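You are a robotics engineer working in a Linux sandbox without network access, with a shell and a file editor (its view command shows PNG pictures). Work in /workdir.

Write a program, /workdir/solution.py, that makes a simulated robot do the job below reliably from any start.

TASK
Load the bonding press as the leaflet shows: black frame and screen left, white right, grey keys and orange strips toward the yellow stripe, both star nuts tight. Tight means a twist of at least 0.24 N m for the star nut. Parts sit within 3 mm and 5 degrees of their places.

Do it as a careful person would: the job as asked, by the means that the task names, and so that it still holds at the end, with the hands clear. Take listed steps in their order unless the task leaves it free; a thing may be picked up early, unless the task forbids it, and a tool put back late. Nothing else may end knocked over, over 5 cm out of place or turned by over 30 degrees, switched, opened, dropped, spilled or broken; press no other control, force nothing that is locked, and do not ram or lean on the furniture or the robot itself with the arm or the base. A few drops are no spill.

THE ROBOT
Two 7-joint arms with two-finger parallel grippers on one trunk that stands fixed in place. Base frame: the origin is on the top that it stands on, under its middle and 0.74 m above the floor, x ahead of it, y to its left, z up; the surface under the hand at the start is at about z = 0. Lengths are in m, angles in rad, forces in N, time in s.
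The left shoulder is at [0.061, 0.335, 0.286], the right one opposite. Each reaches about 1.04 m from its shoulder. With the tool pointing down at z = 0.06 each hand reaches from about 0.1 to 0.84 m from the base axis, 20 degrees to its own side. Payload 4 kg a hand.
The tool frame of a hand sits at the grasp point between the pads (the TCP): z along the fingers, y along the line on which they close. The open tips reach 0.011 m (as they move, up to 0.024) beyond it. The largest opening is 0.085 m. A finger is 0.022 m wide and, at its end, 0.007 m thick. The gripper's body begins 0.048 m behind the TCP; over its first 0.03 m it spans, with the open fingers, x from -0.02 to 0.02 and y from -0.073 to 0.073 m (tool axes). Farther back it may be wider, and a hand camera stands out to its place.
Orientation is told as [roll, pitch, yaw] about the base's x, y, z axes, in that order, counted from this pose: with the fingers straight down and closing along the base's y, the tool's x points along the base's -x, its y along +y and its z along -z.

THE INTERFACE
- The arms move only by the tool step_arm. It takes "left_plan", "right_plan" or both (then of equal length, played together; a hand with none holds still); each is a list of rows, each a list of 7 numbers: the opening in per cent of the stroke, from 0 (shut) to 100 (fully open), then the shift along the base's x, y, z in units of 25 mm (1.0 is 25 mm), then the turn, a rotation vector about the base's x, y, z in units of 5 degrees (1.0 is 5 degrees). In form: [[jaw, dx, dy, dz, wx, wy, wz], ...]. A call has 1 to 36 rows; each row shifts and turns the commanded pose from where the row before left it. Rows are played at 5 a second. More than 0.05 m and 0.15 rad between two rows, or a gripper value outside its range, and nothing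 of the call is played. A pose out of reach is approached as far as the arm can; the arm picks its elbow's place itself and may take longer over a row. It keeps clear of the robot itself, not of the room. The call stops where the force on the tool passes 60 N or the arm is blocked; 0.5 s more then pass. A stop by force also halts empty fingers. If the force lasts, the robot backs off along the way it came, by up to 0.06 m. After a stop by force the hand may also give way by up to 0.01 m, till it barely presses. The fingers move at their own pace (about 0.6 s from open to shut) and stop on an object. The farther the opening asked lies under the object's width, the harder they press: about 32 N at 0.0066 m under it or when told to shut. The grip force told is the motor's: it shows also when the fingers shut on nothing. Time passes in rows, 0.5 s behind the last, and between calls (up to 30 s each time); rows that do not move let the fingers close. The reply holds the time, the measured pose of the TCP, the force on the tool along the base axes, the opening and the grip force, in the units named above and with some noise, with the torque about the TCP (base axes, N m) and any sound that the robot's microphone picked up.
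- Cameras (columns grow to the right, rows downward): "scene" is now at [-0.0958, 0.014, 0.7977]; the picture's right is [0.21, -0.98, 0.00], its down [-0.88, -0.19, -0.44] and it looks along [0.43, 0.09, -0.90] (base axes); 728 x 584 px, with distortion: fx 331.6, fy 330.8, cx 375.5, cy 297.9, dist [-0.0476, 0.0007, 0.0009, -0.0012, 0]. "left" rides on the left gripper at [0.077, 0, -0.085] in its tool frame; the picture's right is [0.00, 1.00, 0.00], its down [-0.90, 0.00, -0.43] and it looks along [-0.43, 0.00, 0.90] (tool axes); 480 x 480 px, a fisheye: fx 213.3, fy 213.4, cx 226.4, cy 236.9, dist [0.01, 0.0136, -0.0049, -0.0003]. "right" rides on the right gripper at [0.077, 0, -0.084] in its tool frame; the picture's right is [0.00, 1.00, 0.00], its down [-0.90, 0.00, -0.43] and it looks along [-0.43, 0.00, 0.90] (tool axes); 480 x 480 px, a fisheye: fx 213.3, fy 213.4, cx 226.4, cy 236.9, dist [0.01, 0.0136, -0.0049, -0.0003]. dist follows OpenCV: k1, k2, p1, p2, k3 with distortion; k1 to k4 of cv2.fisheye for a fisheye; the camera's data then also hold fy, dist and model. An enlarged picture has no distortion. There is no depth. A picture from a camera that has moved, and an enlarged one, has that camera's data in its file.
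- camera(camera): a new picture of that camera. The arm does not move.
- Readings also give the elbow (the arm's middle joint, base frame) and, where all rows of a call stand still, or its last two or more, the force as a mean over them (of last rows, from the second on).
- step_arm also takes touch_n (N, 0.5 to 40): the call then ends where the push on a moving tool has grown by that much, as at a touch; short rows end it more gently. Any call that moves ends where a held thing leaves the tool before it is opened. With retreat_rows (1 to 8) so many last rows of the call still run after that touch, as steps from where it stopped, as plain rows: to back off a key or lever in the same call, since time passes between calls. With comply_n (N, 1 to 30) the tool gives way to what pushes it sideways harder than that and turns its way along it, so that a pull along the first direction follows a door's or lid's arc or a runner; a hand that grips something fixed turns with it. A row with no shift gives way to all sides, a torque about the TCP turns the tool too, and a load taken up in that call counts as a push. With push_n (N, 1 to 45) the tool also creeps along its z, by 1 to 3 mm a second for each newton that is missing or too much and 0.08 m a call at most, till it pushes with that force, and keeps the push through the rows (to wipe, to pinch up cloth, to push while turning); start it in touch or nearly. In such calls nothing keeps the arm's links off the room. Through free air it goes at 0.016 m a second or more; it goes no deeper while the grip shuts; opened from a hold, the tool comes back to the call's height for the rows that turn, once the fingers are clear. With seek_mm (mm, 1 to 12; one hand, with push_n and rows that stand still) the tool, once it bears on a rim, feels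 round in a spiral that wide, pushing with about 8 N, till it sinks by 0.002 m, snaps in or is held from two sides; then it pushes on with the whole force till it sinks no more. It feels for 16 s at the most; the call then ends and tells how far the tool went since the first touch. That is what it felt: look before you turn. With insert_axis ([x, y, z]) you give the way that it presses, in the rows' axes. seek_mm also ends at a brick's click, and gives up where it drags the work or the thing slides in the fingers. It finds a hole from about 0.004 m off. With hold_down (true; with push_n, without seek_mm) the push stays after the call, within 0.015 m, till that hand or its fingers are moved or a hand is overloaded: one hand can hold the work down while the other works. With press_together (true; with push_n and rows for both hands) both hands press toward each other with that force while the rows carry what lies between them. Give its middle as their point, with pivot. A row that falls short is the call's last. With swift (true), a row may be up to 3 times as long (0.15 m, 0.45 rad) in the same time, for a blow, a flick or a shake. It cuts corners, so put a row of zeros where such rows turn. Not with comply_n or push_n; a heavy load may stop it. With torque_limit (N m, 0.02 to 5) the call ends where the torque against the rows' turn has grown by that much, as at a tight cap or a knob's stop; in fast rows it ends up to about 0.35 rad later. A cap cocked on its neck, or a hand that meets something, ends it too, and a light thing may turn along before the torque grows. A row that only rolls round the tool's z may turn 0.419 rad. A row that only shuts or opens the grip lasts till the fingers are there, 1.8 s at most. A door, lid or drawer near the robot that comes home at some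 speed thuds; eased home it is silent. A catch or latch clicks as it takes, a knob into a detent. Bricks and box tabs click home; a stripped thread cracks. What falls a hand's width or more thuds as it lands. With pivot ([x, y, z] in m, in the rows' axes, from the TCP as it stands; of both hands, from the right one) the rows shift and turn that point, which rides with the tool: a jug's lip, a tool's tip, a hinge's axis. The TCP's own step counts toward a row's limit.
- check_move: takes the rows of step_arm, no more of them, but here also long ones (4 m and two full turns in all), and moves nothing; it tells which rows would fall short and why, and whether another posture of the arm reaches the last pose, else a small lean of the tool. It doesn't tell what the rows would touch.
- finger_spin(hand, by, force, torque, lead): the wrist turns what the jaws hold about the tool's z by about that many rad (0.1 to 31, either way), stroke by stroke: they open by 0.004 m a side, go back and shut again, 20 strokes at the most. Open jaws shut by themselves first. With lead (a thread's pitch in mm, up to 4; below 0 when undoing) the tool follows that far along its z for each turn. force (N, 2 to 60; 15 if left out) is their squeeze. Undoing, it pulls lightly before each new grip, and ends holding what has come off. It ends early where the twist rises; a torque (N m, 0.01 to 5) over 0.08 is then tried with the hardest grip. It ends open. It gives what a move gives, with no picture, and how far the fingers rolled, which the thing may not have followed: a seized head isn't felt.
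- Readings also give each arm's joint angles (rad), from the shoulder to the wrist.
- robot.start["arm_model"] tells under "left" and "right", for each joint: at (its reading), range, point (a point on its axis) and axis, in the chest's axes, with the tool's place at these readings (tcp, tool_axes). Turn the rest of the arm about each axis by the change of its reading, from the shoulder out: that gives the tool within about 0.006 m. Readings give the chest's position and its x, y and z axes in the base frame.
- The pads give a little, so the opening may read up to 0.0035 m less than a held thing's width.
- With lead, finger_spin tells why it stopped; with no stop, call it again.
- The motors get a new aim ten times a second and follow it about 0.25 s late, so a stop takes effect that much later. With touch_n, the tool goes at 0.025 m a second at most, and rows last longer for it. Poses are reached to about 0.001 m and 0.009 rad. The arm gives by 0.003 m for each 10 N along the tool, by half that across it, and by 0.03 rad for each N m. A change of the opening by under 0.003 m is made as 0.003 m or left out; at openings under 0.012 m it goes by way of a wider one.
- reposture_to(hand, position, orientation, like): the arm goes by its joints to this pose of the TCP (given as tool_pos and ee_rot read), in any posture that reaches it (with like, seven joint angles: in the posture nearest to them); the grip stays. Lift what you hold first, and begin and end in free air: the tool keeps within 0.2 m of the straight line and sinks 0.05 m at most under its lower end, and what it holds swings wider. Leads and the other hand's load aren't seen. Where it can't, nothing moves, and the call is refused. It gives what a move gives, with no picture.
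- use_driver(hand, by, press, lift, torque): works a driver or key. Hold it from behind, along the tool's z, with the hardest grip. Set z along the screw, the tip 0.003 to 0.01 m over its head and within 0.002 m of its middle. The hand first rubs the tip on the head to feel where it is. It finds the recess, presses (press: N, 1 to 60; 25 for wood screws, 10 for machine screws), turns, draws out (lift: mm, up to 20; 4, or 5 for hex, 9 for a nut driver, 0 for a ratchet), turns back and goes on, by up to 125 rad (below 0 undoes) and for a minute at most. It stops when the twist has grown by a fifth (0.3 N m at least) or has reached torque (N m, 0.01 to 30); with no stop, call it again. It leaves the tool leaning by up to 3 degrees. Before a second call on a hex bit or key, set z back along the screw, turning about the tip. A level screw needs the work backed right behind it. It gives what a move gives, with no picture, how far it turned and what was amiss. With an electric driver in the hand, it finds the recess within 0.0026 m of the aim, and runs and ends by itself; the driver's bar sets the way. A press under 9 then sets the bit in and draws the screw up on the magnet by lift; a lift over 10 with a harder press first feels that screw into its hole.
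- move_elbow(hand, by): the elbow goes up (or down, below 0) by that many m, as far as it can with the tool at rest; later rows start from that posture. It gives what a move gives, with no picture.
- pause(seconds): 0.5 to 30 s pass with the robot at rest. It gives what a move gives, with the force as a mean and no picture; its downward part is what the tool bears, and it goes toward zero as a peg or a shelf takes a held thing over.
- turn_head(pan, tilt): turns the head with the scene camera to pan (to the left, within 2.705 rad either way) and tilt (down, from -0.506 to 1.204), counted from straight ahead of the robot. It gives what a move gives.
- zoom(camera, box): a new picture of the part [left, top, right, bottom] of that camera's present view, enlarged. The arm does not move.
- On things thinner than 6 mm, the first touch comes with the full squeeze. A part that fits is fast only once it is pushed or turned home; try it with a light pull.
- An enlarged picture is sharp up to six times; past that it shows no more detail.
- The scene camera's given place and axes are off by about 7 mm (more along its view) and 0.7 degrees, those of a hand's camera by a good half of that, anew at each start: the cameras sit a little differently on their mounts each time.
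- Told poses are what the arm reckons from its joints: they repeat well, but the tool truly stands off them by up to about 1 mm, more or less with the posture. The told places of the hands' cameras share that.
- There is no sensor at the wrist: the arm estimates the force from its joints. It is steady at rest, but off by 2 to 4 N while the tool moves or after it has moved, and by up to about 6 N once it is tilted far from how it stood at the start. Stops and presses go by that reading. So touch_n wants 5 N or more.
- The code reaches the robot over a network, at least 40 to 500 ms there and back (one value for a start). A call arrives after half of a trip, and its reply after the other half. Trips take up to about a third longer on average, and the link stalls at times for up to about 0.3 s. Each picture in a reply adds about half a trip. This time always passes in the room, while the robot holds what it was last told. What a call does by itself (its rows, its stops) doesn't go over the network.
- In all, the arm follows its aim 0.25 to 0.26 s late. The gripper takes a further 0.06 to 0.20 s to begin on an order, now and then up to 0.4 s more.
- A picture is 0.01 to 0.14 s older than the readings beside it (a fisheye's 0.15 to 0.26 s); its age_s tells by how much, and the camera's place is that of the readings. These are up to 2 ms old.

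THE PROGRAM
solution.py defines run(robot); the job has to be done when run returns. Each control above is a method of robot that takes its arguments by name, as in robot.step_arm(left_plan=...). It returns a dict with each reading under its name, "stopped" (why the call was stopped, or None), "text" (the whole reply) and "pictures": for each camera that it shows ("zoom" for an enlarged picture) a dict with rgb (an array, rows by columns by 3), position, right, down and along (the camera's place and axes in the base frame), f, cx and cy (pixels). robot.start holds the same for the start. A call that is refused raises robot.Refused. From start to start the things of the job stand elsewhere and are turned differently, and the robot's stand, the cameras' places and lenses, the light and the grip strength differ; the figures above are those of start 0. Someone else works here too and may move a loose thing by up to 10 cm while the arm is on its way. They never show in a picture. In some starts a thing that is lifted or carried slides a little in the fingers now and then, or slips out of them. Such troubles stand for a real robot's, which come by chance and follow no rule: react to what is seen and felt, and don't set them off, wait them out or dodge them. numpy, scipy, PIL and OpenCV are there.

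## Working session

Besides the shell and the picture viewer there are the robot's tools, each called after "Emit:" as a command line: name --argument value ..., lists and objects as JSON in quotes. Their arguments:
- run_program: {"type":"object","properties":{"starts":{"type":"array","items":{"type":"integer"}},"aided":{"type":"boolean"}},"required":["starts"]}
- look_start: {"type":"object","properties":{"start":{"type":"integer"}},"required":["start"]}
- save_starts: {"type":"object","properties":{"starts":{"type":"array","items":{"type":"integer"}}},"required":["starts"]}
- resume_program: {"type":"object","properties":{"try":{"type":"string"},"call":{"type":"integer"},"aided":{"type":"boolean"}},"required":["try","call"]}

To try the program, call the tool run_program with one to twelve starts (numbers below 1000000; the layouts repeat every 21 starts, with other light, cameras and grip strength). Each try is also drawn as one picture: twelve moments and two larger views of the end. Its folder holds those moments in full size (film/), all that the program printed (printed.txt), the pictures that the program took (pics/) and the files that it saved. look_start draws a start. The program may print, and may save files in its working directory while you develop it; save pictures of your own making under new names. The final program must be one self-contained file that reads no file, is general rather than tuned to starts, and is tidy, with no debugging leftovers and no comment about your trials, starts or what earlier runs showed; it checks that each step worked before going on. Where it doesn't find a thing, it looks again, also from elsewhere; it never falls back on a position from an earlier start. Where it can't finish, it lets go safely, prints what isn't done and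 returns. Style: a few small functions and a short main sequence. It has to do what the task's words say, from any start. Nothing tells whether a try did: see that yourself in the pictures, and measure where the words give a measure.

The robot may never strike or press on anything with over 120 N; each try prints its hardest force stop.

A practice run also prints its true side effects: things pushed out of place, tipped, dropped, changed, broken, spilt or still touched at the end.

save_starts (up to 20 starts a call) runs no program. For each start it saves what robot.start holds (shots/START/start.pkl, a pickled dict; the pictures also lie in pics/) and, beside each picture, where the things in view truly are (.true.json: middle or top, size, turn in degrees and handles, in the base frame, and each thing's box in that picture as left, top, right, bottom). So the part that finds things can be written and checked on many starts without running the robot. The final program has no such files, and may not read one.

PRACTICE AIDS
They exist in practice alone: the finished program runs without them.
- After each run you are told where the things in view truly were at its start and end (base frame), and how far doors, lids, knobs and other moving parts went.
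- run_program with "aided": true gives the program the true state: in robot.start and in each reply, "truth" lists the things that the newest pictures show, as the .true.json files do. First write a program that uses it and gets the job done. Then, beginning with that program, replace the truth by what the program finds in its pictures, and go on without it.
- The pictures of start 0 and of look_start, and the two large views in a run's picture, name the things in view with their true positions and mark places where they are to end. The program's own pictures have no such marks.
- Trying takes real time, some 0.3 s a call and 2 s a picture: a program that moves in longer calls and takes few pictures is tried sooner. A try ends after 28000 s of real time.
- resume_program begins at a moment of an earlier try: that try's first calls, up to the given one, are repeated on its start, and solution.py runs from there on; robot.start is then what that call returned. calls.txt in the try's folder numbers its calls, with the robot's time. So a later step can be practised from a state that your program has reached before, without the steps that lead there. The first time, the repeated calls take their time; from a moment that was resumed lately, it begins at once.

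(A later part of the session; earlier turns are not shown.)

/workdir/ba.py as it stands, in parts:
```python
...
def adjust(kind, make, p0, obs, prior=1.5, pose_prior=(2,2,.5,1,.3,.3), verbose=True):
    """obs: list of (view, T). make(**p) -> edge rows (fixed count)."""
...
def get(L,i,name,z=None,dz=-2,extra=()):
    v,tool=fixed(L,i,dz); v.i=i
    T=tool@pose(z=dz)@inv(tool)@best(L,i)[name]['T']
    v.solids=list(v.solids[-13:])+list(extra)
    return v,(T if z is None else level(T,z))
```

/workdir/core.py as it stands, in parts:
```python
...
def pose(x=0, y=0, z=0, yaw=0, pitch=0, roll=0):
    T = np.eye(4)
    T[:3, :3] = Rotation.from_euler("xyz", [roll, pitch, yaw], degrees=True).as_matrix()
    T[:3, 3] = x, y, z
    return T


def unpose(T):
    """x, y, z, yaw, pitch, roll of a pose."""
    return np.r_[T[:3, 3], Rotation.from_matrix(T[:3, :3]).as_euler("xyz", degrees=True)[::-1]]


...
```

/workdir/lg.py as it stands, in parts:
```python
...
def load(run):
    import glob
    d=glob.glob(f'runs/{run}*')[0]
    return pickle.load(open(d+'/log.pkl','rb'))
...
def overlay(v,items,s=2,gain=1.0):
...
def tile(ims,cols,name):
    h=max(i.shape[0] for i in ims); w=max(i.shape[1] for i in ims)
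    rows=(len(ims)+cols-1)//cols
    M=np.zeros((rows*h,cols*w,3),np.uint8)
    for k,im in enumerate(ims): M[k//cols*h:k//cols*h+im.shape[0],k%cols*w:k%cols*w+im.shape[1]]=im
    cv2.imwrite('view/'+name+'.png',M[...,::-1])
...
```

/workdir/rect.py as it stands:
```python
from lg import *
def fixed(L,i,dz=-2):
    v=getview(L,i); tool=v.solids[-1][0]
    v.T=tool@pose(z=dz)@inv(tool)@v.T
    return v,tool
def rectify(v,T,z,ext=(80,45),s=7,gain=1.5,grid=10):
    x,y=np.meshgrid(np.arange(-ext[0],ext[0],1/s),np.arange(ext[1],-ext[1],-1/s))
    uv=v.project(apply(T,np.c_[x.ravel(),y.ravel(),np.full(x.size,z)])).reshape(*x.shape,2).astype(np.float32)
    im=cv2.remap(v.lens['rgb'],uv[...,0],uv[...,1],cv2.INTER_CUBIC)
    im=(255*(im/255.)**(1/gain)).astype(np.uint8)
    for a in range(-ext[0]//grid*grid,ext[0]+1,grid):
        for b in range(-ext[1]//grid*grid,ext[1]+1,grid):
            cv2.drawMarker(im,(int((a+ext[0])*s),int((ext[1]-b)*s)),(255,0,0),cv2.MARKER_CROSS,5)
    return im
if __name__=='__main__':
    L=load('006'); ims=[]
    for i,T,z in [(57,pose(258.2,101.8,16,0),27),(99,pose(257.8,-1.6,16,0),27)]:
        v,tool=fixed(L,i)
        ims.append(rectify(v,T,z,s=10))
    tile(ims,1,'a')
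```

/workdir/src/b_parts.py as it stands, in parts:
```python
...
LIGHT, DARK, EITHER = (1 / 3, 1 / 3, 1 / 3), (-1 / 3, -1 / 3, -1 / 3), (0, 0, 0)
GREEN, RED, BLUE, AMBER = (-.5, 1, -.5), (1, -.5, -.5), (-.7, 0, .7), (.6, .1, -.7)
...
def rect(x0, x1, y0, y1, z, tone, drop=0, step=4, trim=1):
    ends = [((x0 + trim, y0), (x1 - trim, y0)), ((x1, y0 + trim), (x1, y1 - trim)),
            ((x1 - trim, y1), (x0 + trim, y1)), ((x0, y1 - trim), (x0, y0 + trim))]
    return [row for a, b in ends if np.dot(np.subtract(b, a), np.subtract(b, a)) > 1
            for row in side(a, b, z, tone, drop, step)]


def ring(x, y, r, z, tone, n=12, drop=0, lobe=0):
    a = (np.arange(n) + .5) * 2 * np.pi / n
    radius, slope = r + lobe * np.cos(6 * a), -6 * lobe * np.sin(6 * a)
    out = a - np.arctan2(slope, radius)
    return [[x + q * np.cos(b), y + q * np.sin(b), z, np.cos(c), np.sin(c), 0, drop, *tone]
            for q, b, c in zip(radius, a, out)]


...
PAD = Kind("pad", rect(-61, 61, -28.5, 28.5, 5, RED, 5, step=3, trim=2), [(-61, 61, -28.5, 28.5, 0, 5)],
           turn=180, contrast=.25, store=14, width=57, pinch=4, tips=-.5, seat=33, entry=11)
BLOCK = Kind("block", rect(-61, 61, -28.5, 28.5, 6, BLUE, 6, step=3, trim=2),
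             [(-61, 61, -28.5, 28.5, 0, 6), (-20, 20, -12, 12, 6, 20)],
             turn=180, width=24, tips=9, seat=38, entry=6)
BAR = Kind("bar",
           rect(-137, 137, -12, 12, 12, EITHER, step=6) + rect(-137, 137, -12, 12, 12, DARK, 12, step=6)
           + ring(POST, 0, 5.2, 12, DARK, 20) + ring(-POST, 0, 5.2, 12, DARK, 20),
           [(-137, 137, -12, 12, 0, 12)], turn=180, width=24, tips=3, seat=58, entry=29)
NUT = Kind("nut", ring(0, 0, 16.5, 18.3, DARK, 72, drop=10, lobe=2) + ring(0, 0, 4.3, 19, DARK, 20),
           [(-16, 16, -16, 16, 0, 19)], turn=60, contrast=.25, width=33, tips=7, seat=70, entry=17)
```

View /workdir/view/a.png

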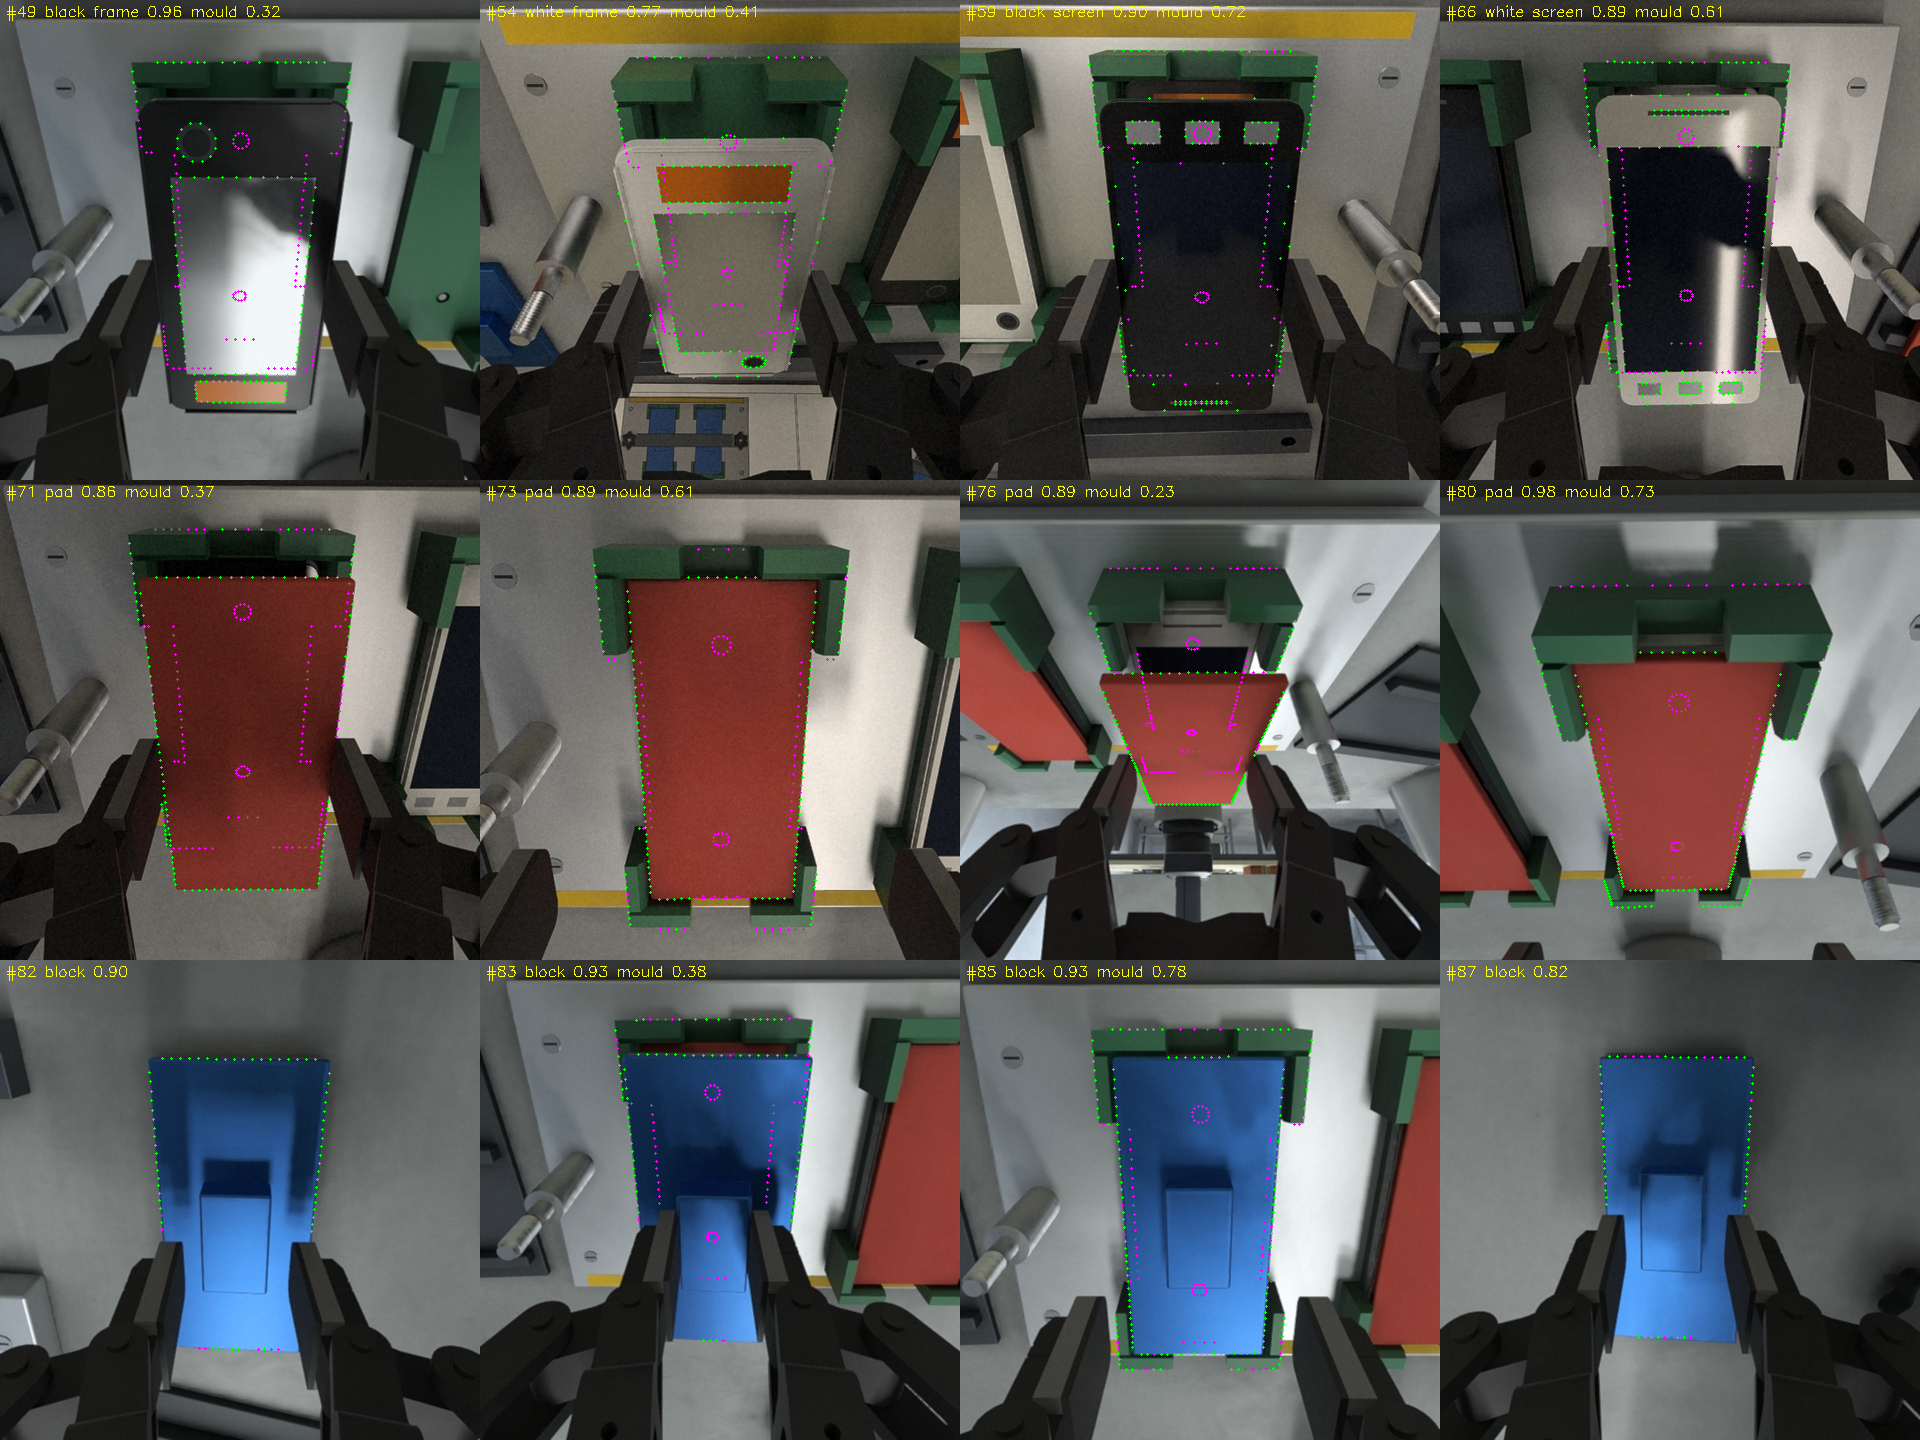

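View /workdir/view/b.png

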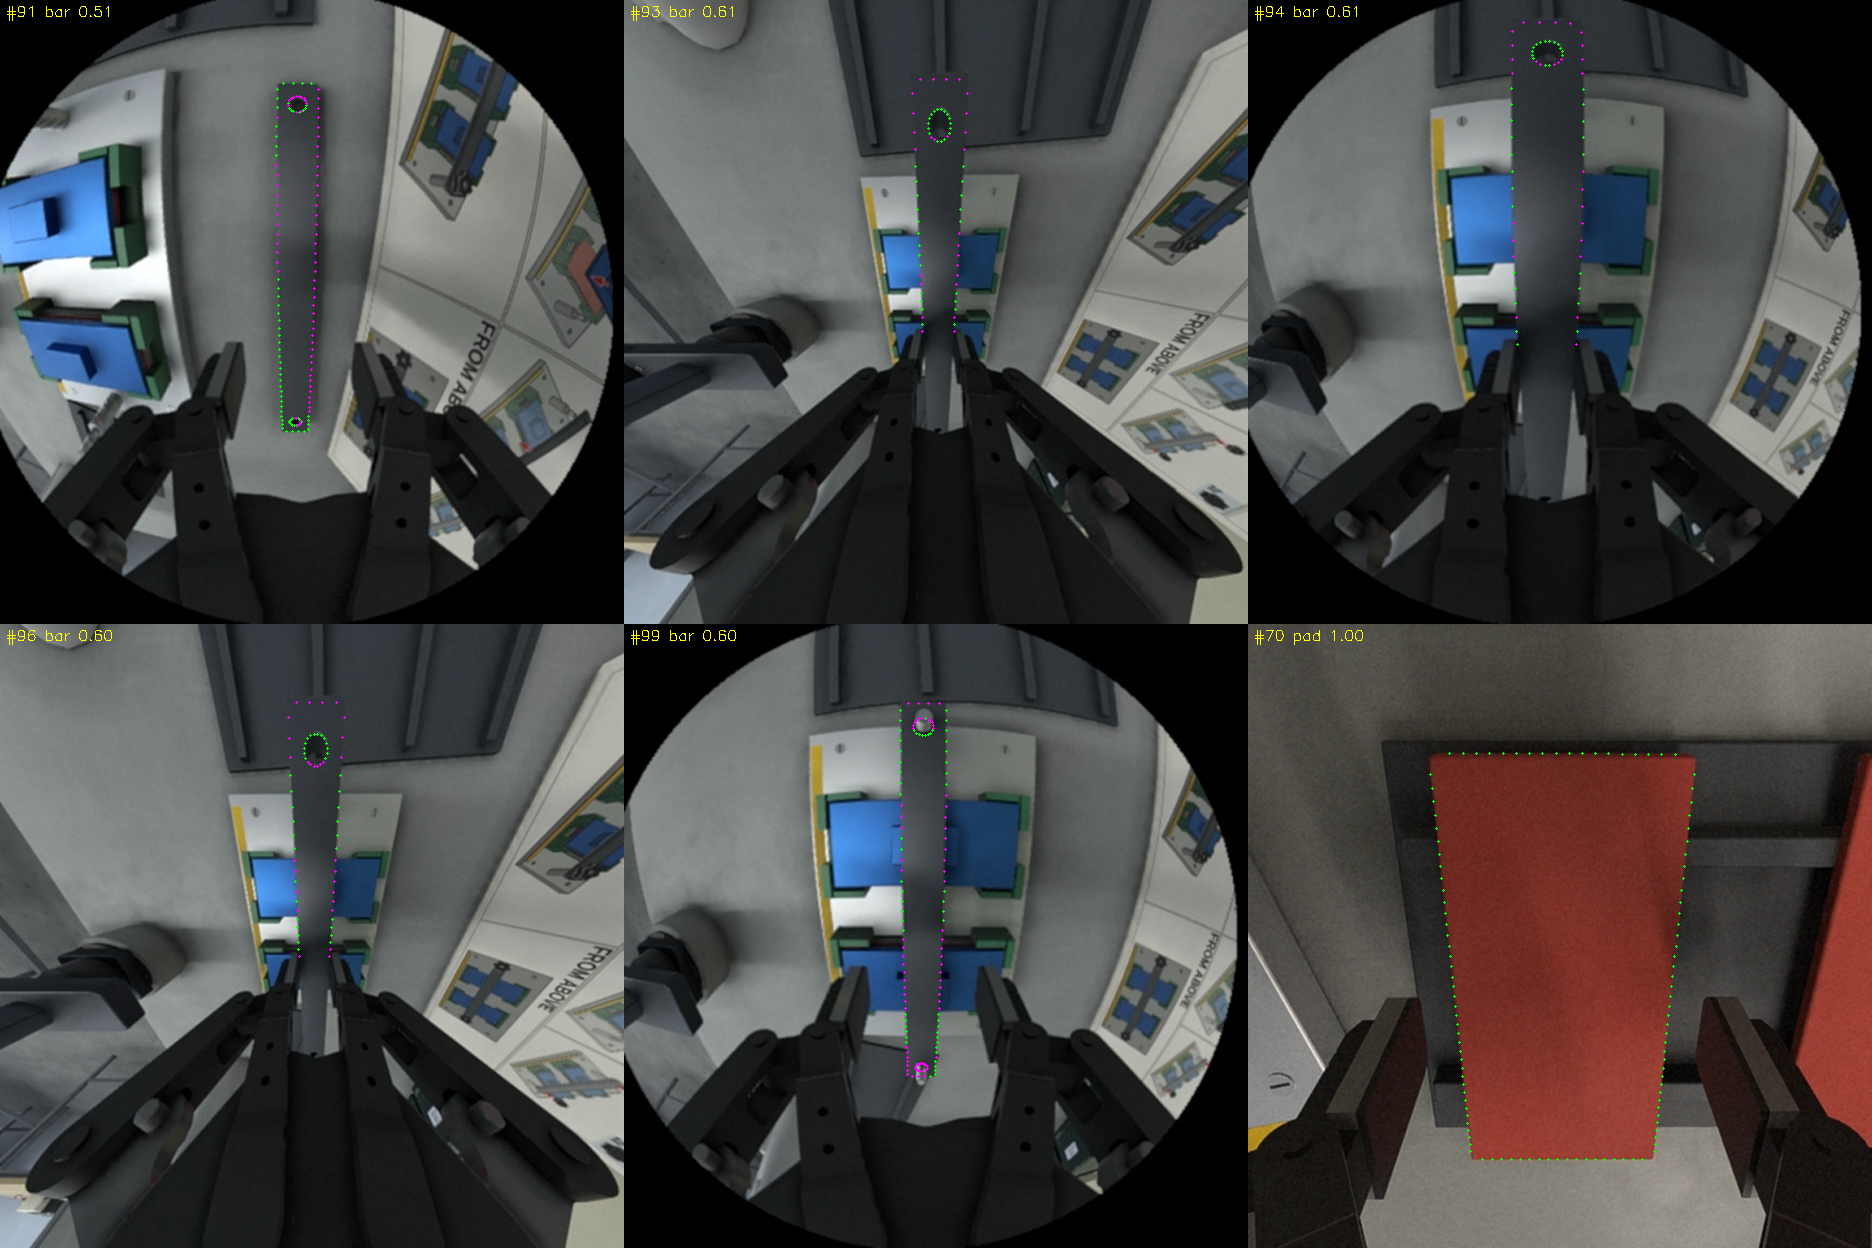

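```bash
cd /workdir && cat > ba2.py <<'E'
from ba import *
L=load('007')
def G(i,name,z,xy=None,walls=()):
    v,T=get(L,i,name,None,0,walls)
    x,y,zz,yaw,_,_=unpose(T)
    if z is None: return v,T
    c=v.T[:3,3]; p=c+(np.array([x,y,zz+kind.hull[:,2].max()*.8])-c)*(c[2]-z-kind.hull[:,2].max()*.8)/(c[2]-zz-kind.hull[:,2].max()*.8)
    return v,pose(p[0],p[1],z,yaw)
kind=NUT
def nut(r,lobe,zt,drop,hr,hz): return ring(0,0,r,zt,DARK,72,drop=drop,lobe=lobe)+ring(0,0,hr,hz,DARK,20)
obs=[G(i,'nut',z) for i,z in [(101,0),(102,0),(111,70),(113,70),(114,70),(115,70),(118,70)]]
k,Ts=adjust(replace(NUT,edges=NUT.edges,boxes=[(-13,13,-13,13,0,19)]),nut,dict(r=17.2,lobe=2.1,zt=18.5,drop=10,hr=4.5,hz=19),obs,prior=2,pose_prior=(2,2,.3,2,.2,.2))
ims=[overlay(v,[(k,T)],1,1.6) for (v,_),T in zip(obs,Ts)][:4]
kind=BLOCK
def block(L2,W2,z): return rect(-L2,L2,-W2,W2,z,BLUE,z,step=3.1,trim=2)
obs=[G(i,'block',z) for i,z in [(81,0),(82,0),(86,0),(87,0),(85,37.5),(90,37.5)]]
k,Ts=adjust(BLOCK,block,dict(L2=61,W2=28.5,z=6),obs)
ims+=[overlay(v,[(k,T)],1,1.3) for (v,_),T in zip(obs,Ts)][:4]
kind=PAD
def pad(L2,W2,z): return rect(-L2,L2,-W2,W2,z,RED,z,step=3.1,trim=2)
obs=[G(i,'pad',z) for i,z in [(69,14),(70,14),(74,14),(75,14),(73,33),(80,33)]]
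k,Ts=adjust(PAD,pad,dict(L2=61,W2=28.5,z=5),obs)
kind=BAR
def bar(L2,W2,z,hx,hr): return rect(-L2,L2,-W2,W2,z,DARK,z,step=6.1)+ring(hx,0,hr,z,DARK,20)+ring(-hx,0,hr,z,DARK,20)
obs=[G(i,'bar',z) for i,z in [(91,0),(92,0),(99,58),(93,None),(94,None),(96,None),(97,None)]]
k,Ts=adjust(BAR,bar,dict(L2=137,W2=12,z=12,hx=123,hr=5.2),obs)
ims+=[overlay(v,[(k,T)],1,1.3) for (v,_),T in zip(obs,Ts)][:4]
tile(ims,4,'a')
E
python3 ba2.py
```

```text
nut r=16.96±0.04 lobe=2.02±0.01 zt=18.98±0.36 drop=10.68±0.11 hr=4.29±0.02 hz=19.81±0.36
    101 [362.66 492.69  -0.05  18.24   0.01   0.  ] [0.95 0.16]
    102 [362.32 492.67   0.07  18.13   0.    -0.01] [0.99 0.14]
    111 [258.2  172.67  70.04 153.07  -0.     0.01] [0.93 0.17]
    113 [257.03 172.07  69.97 -27.02   0.01   0.01] [0.92 0.18]
    114 [256.73 172.25  70.04 -27.09   0.01   0.  ] [0.81 0.25]
    115 [257.2  172.13  69.94 -26.86   0.     0.02] [0.91 0.19]
    118 [256.95 172.48  70.01 -26.98   0.01   0.01] [0.86 0.24]
block L2=61.18±0.17 W2=28.40±0.08 z=7.32±0.45
    81 [ 373.26 -174.31   -0.31    0.98   -0.11   -0.02] [0.99 0.24]
    82 [ 373.07 -174.33    0.38    0.84   -0.17    0.  ] [1.   0.26]
    86 [ 433.66 -295.85   -0.18    6.59   -0.07    0.01] [0.97 0.26]
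    87 [ 433.95 -295.65    0.24    6.67   -0.01   -0.01] [0.98 0.21]
    85 [258.68 102.61  37.4    0.24  -0.08  -0.03] [0.98 0.31]
    90 [ 259.3    -1.39   37.63 -179.83    0.15    0.01] [0.95 0.3 ]
pad L2=61.08±0.15 W2=28.53±0.06 z=4.92±0.25
    69 [ 208.47 -162.89   14.21  165.9     0.11   -0.01] [1.   0.23]
    70 [ 208.42 -162.76   14.42  165.87    0.08    0.06] [1.   0.18]
    74 [ 186.23 -254.21   14.14  166.04   -0.1     0.02] [0.99 0.21]
    75 [ 186.15 -253.94   14.12  165.99    0.04    0.06] [1.   0.17]
    73 [ 257.91  101.7    32.79 -179.83   -0.11    0.06] [0.92 0.34]
    80 [ 258.44   -1.76   32.33 -179.93   -0.22    0.04] [0.94 0.28]
bar L2=137.37±0.39 W2=12.01±0.06 z=12.11±0.43 hx=122.40±0.34 hr=4.92±0.05
    91 [428.45  36.97  -0.12  91.98  -0.05  -0.  ] [0.63 0.25]
    92 [428.66  37.07  -0.03  91.92   0.03   0.  ] [0.6  0.27]
    99 [258.24  48.56  57.97  90.21  -0.02   0.  ] [0.49 0.23]
    93 [257.39  50.79 110.24  89.84   1.36   0.27] [0.74 0.25]
    94 [257.33  50.87 110.22  89.81   1.37   0.27] [0.68 0.23]
    96 [258.02  49.9   91.92  90.4   -0.75  -0.16] [0.8  0.23]
    97 [257.95  49.87  91.89  90.3   -0.74  -0.16] [0.73 0.27]
```

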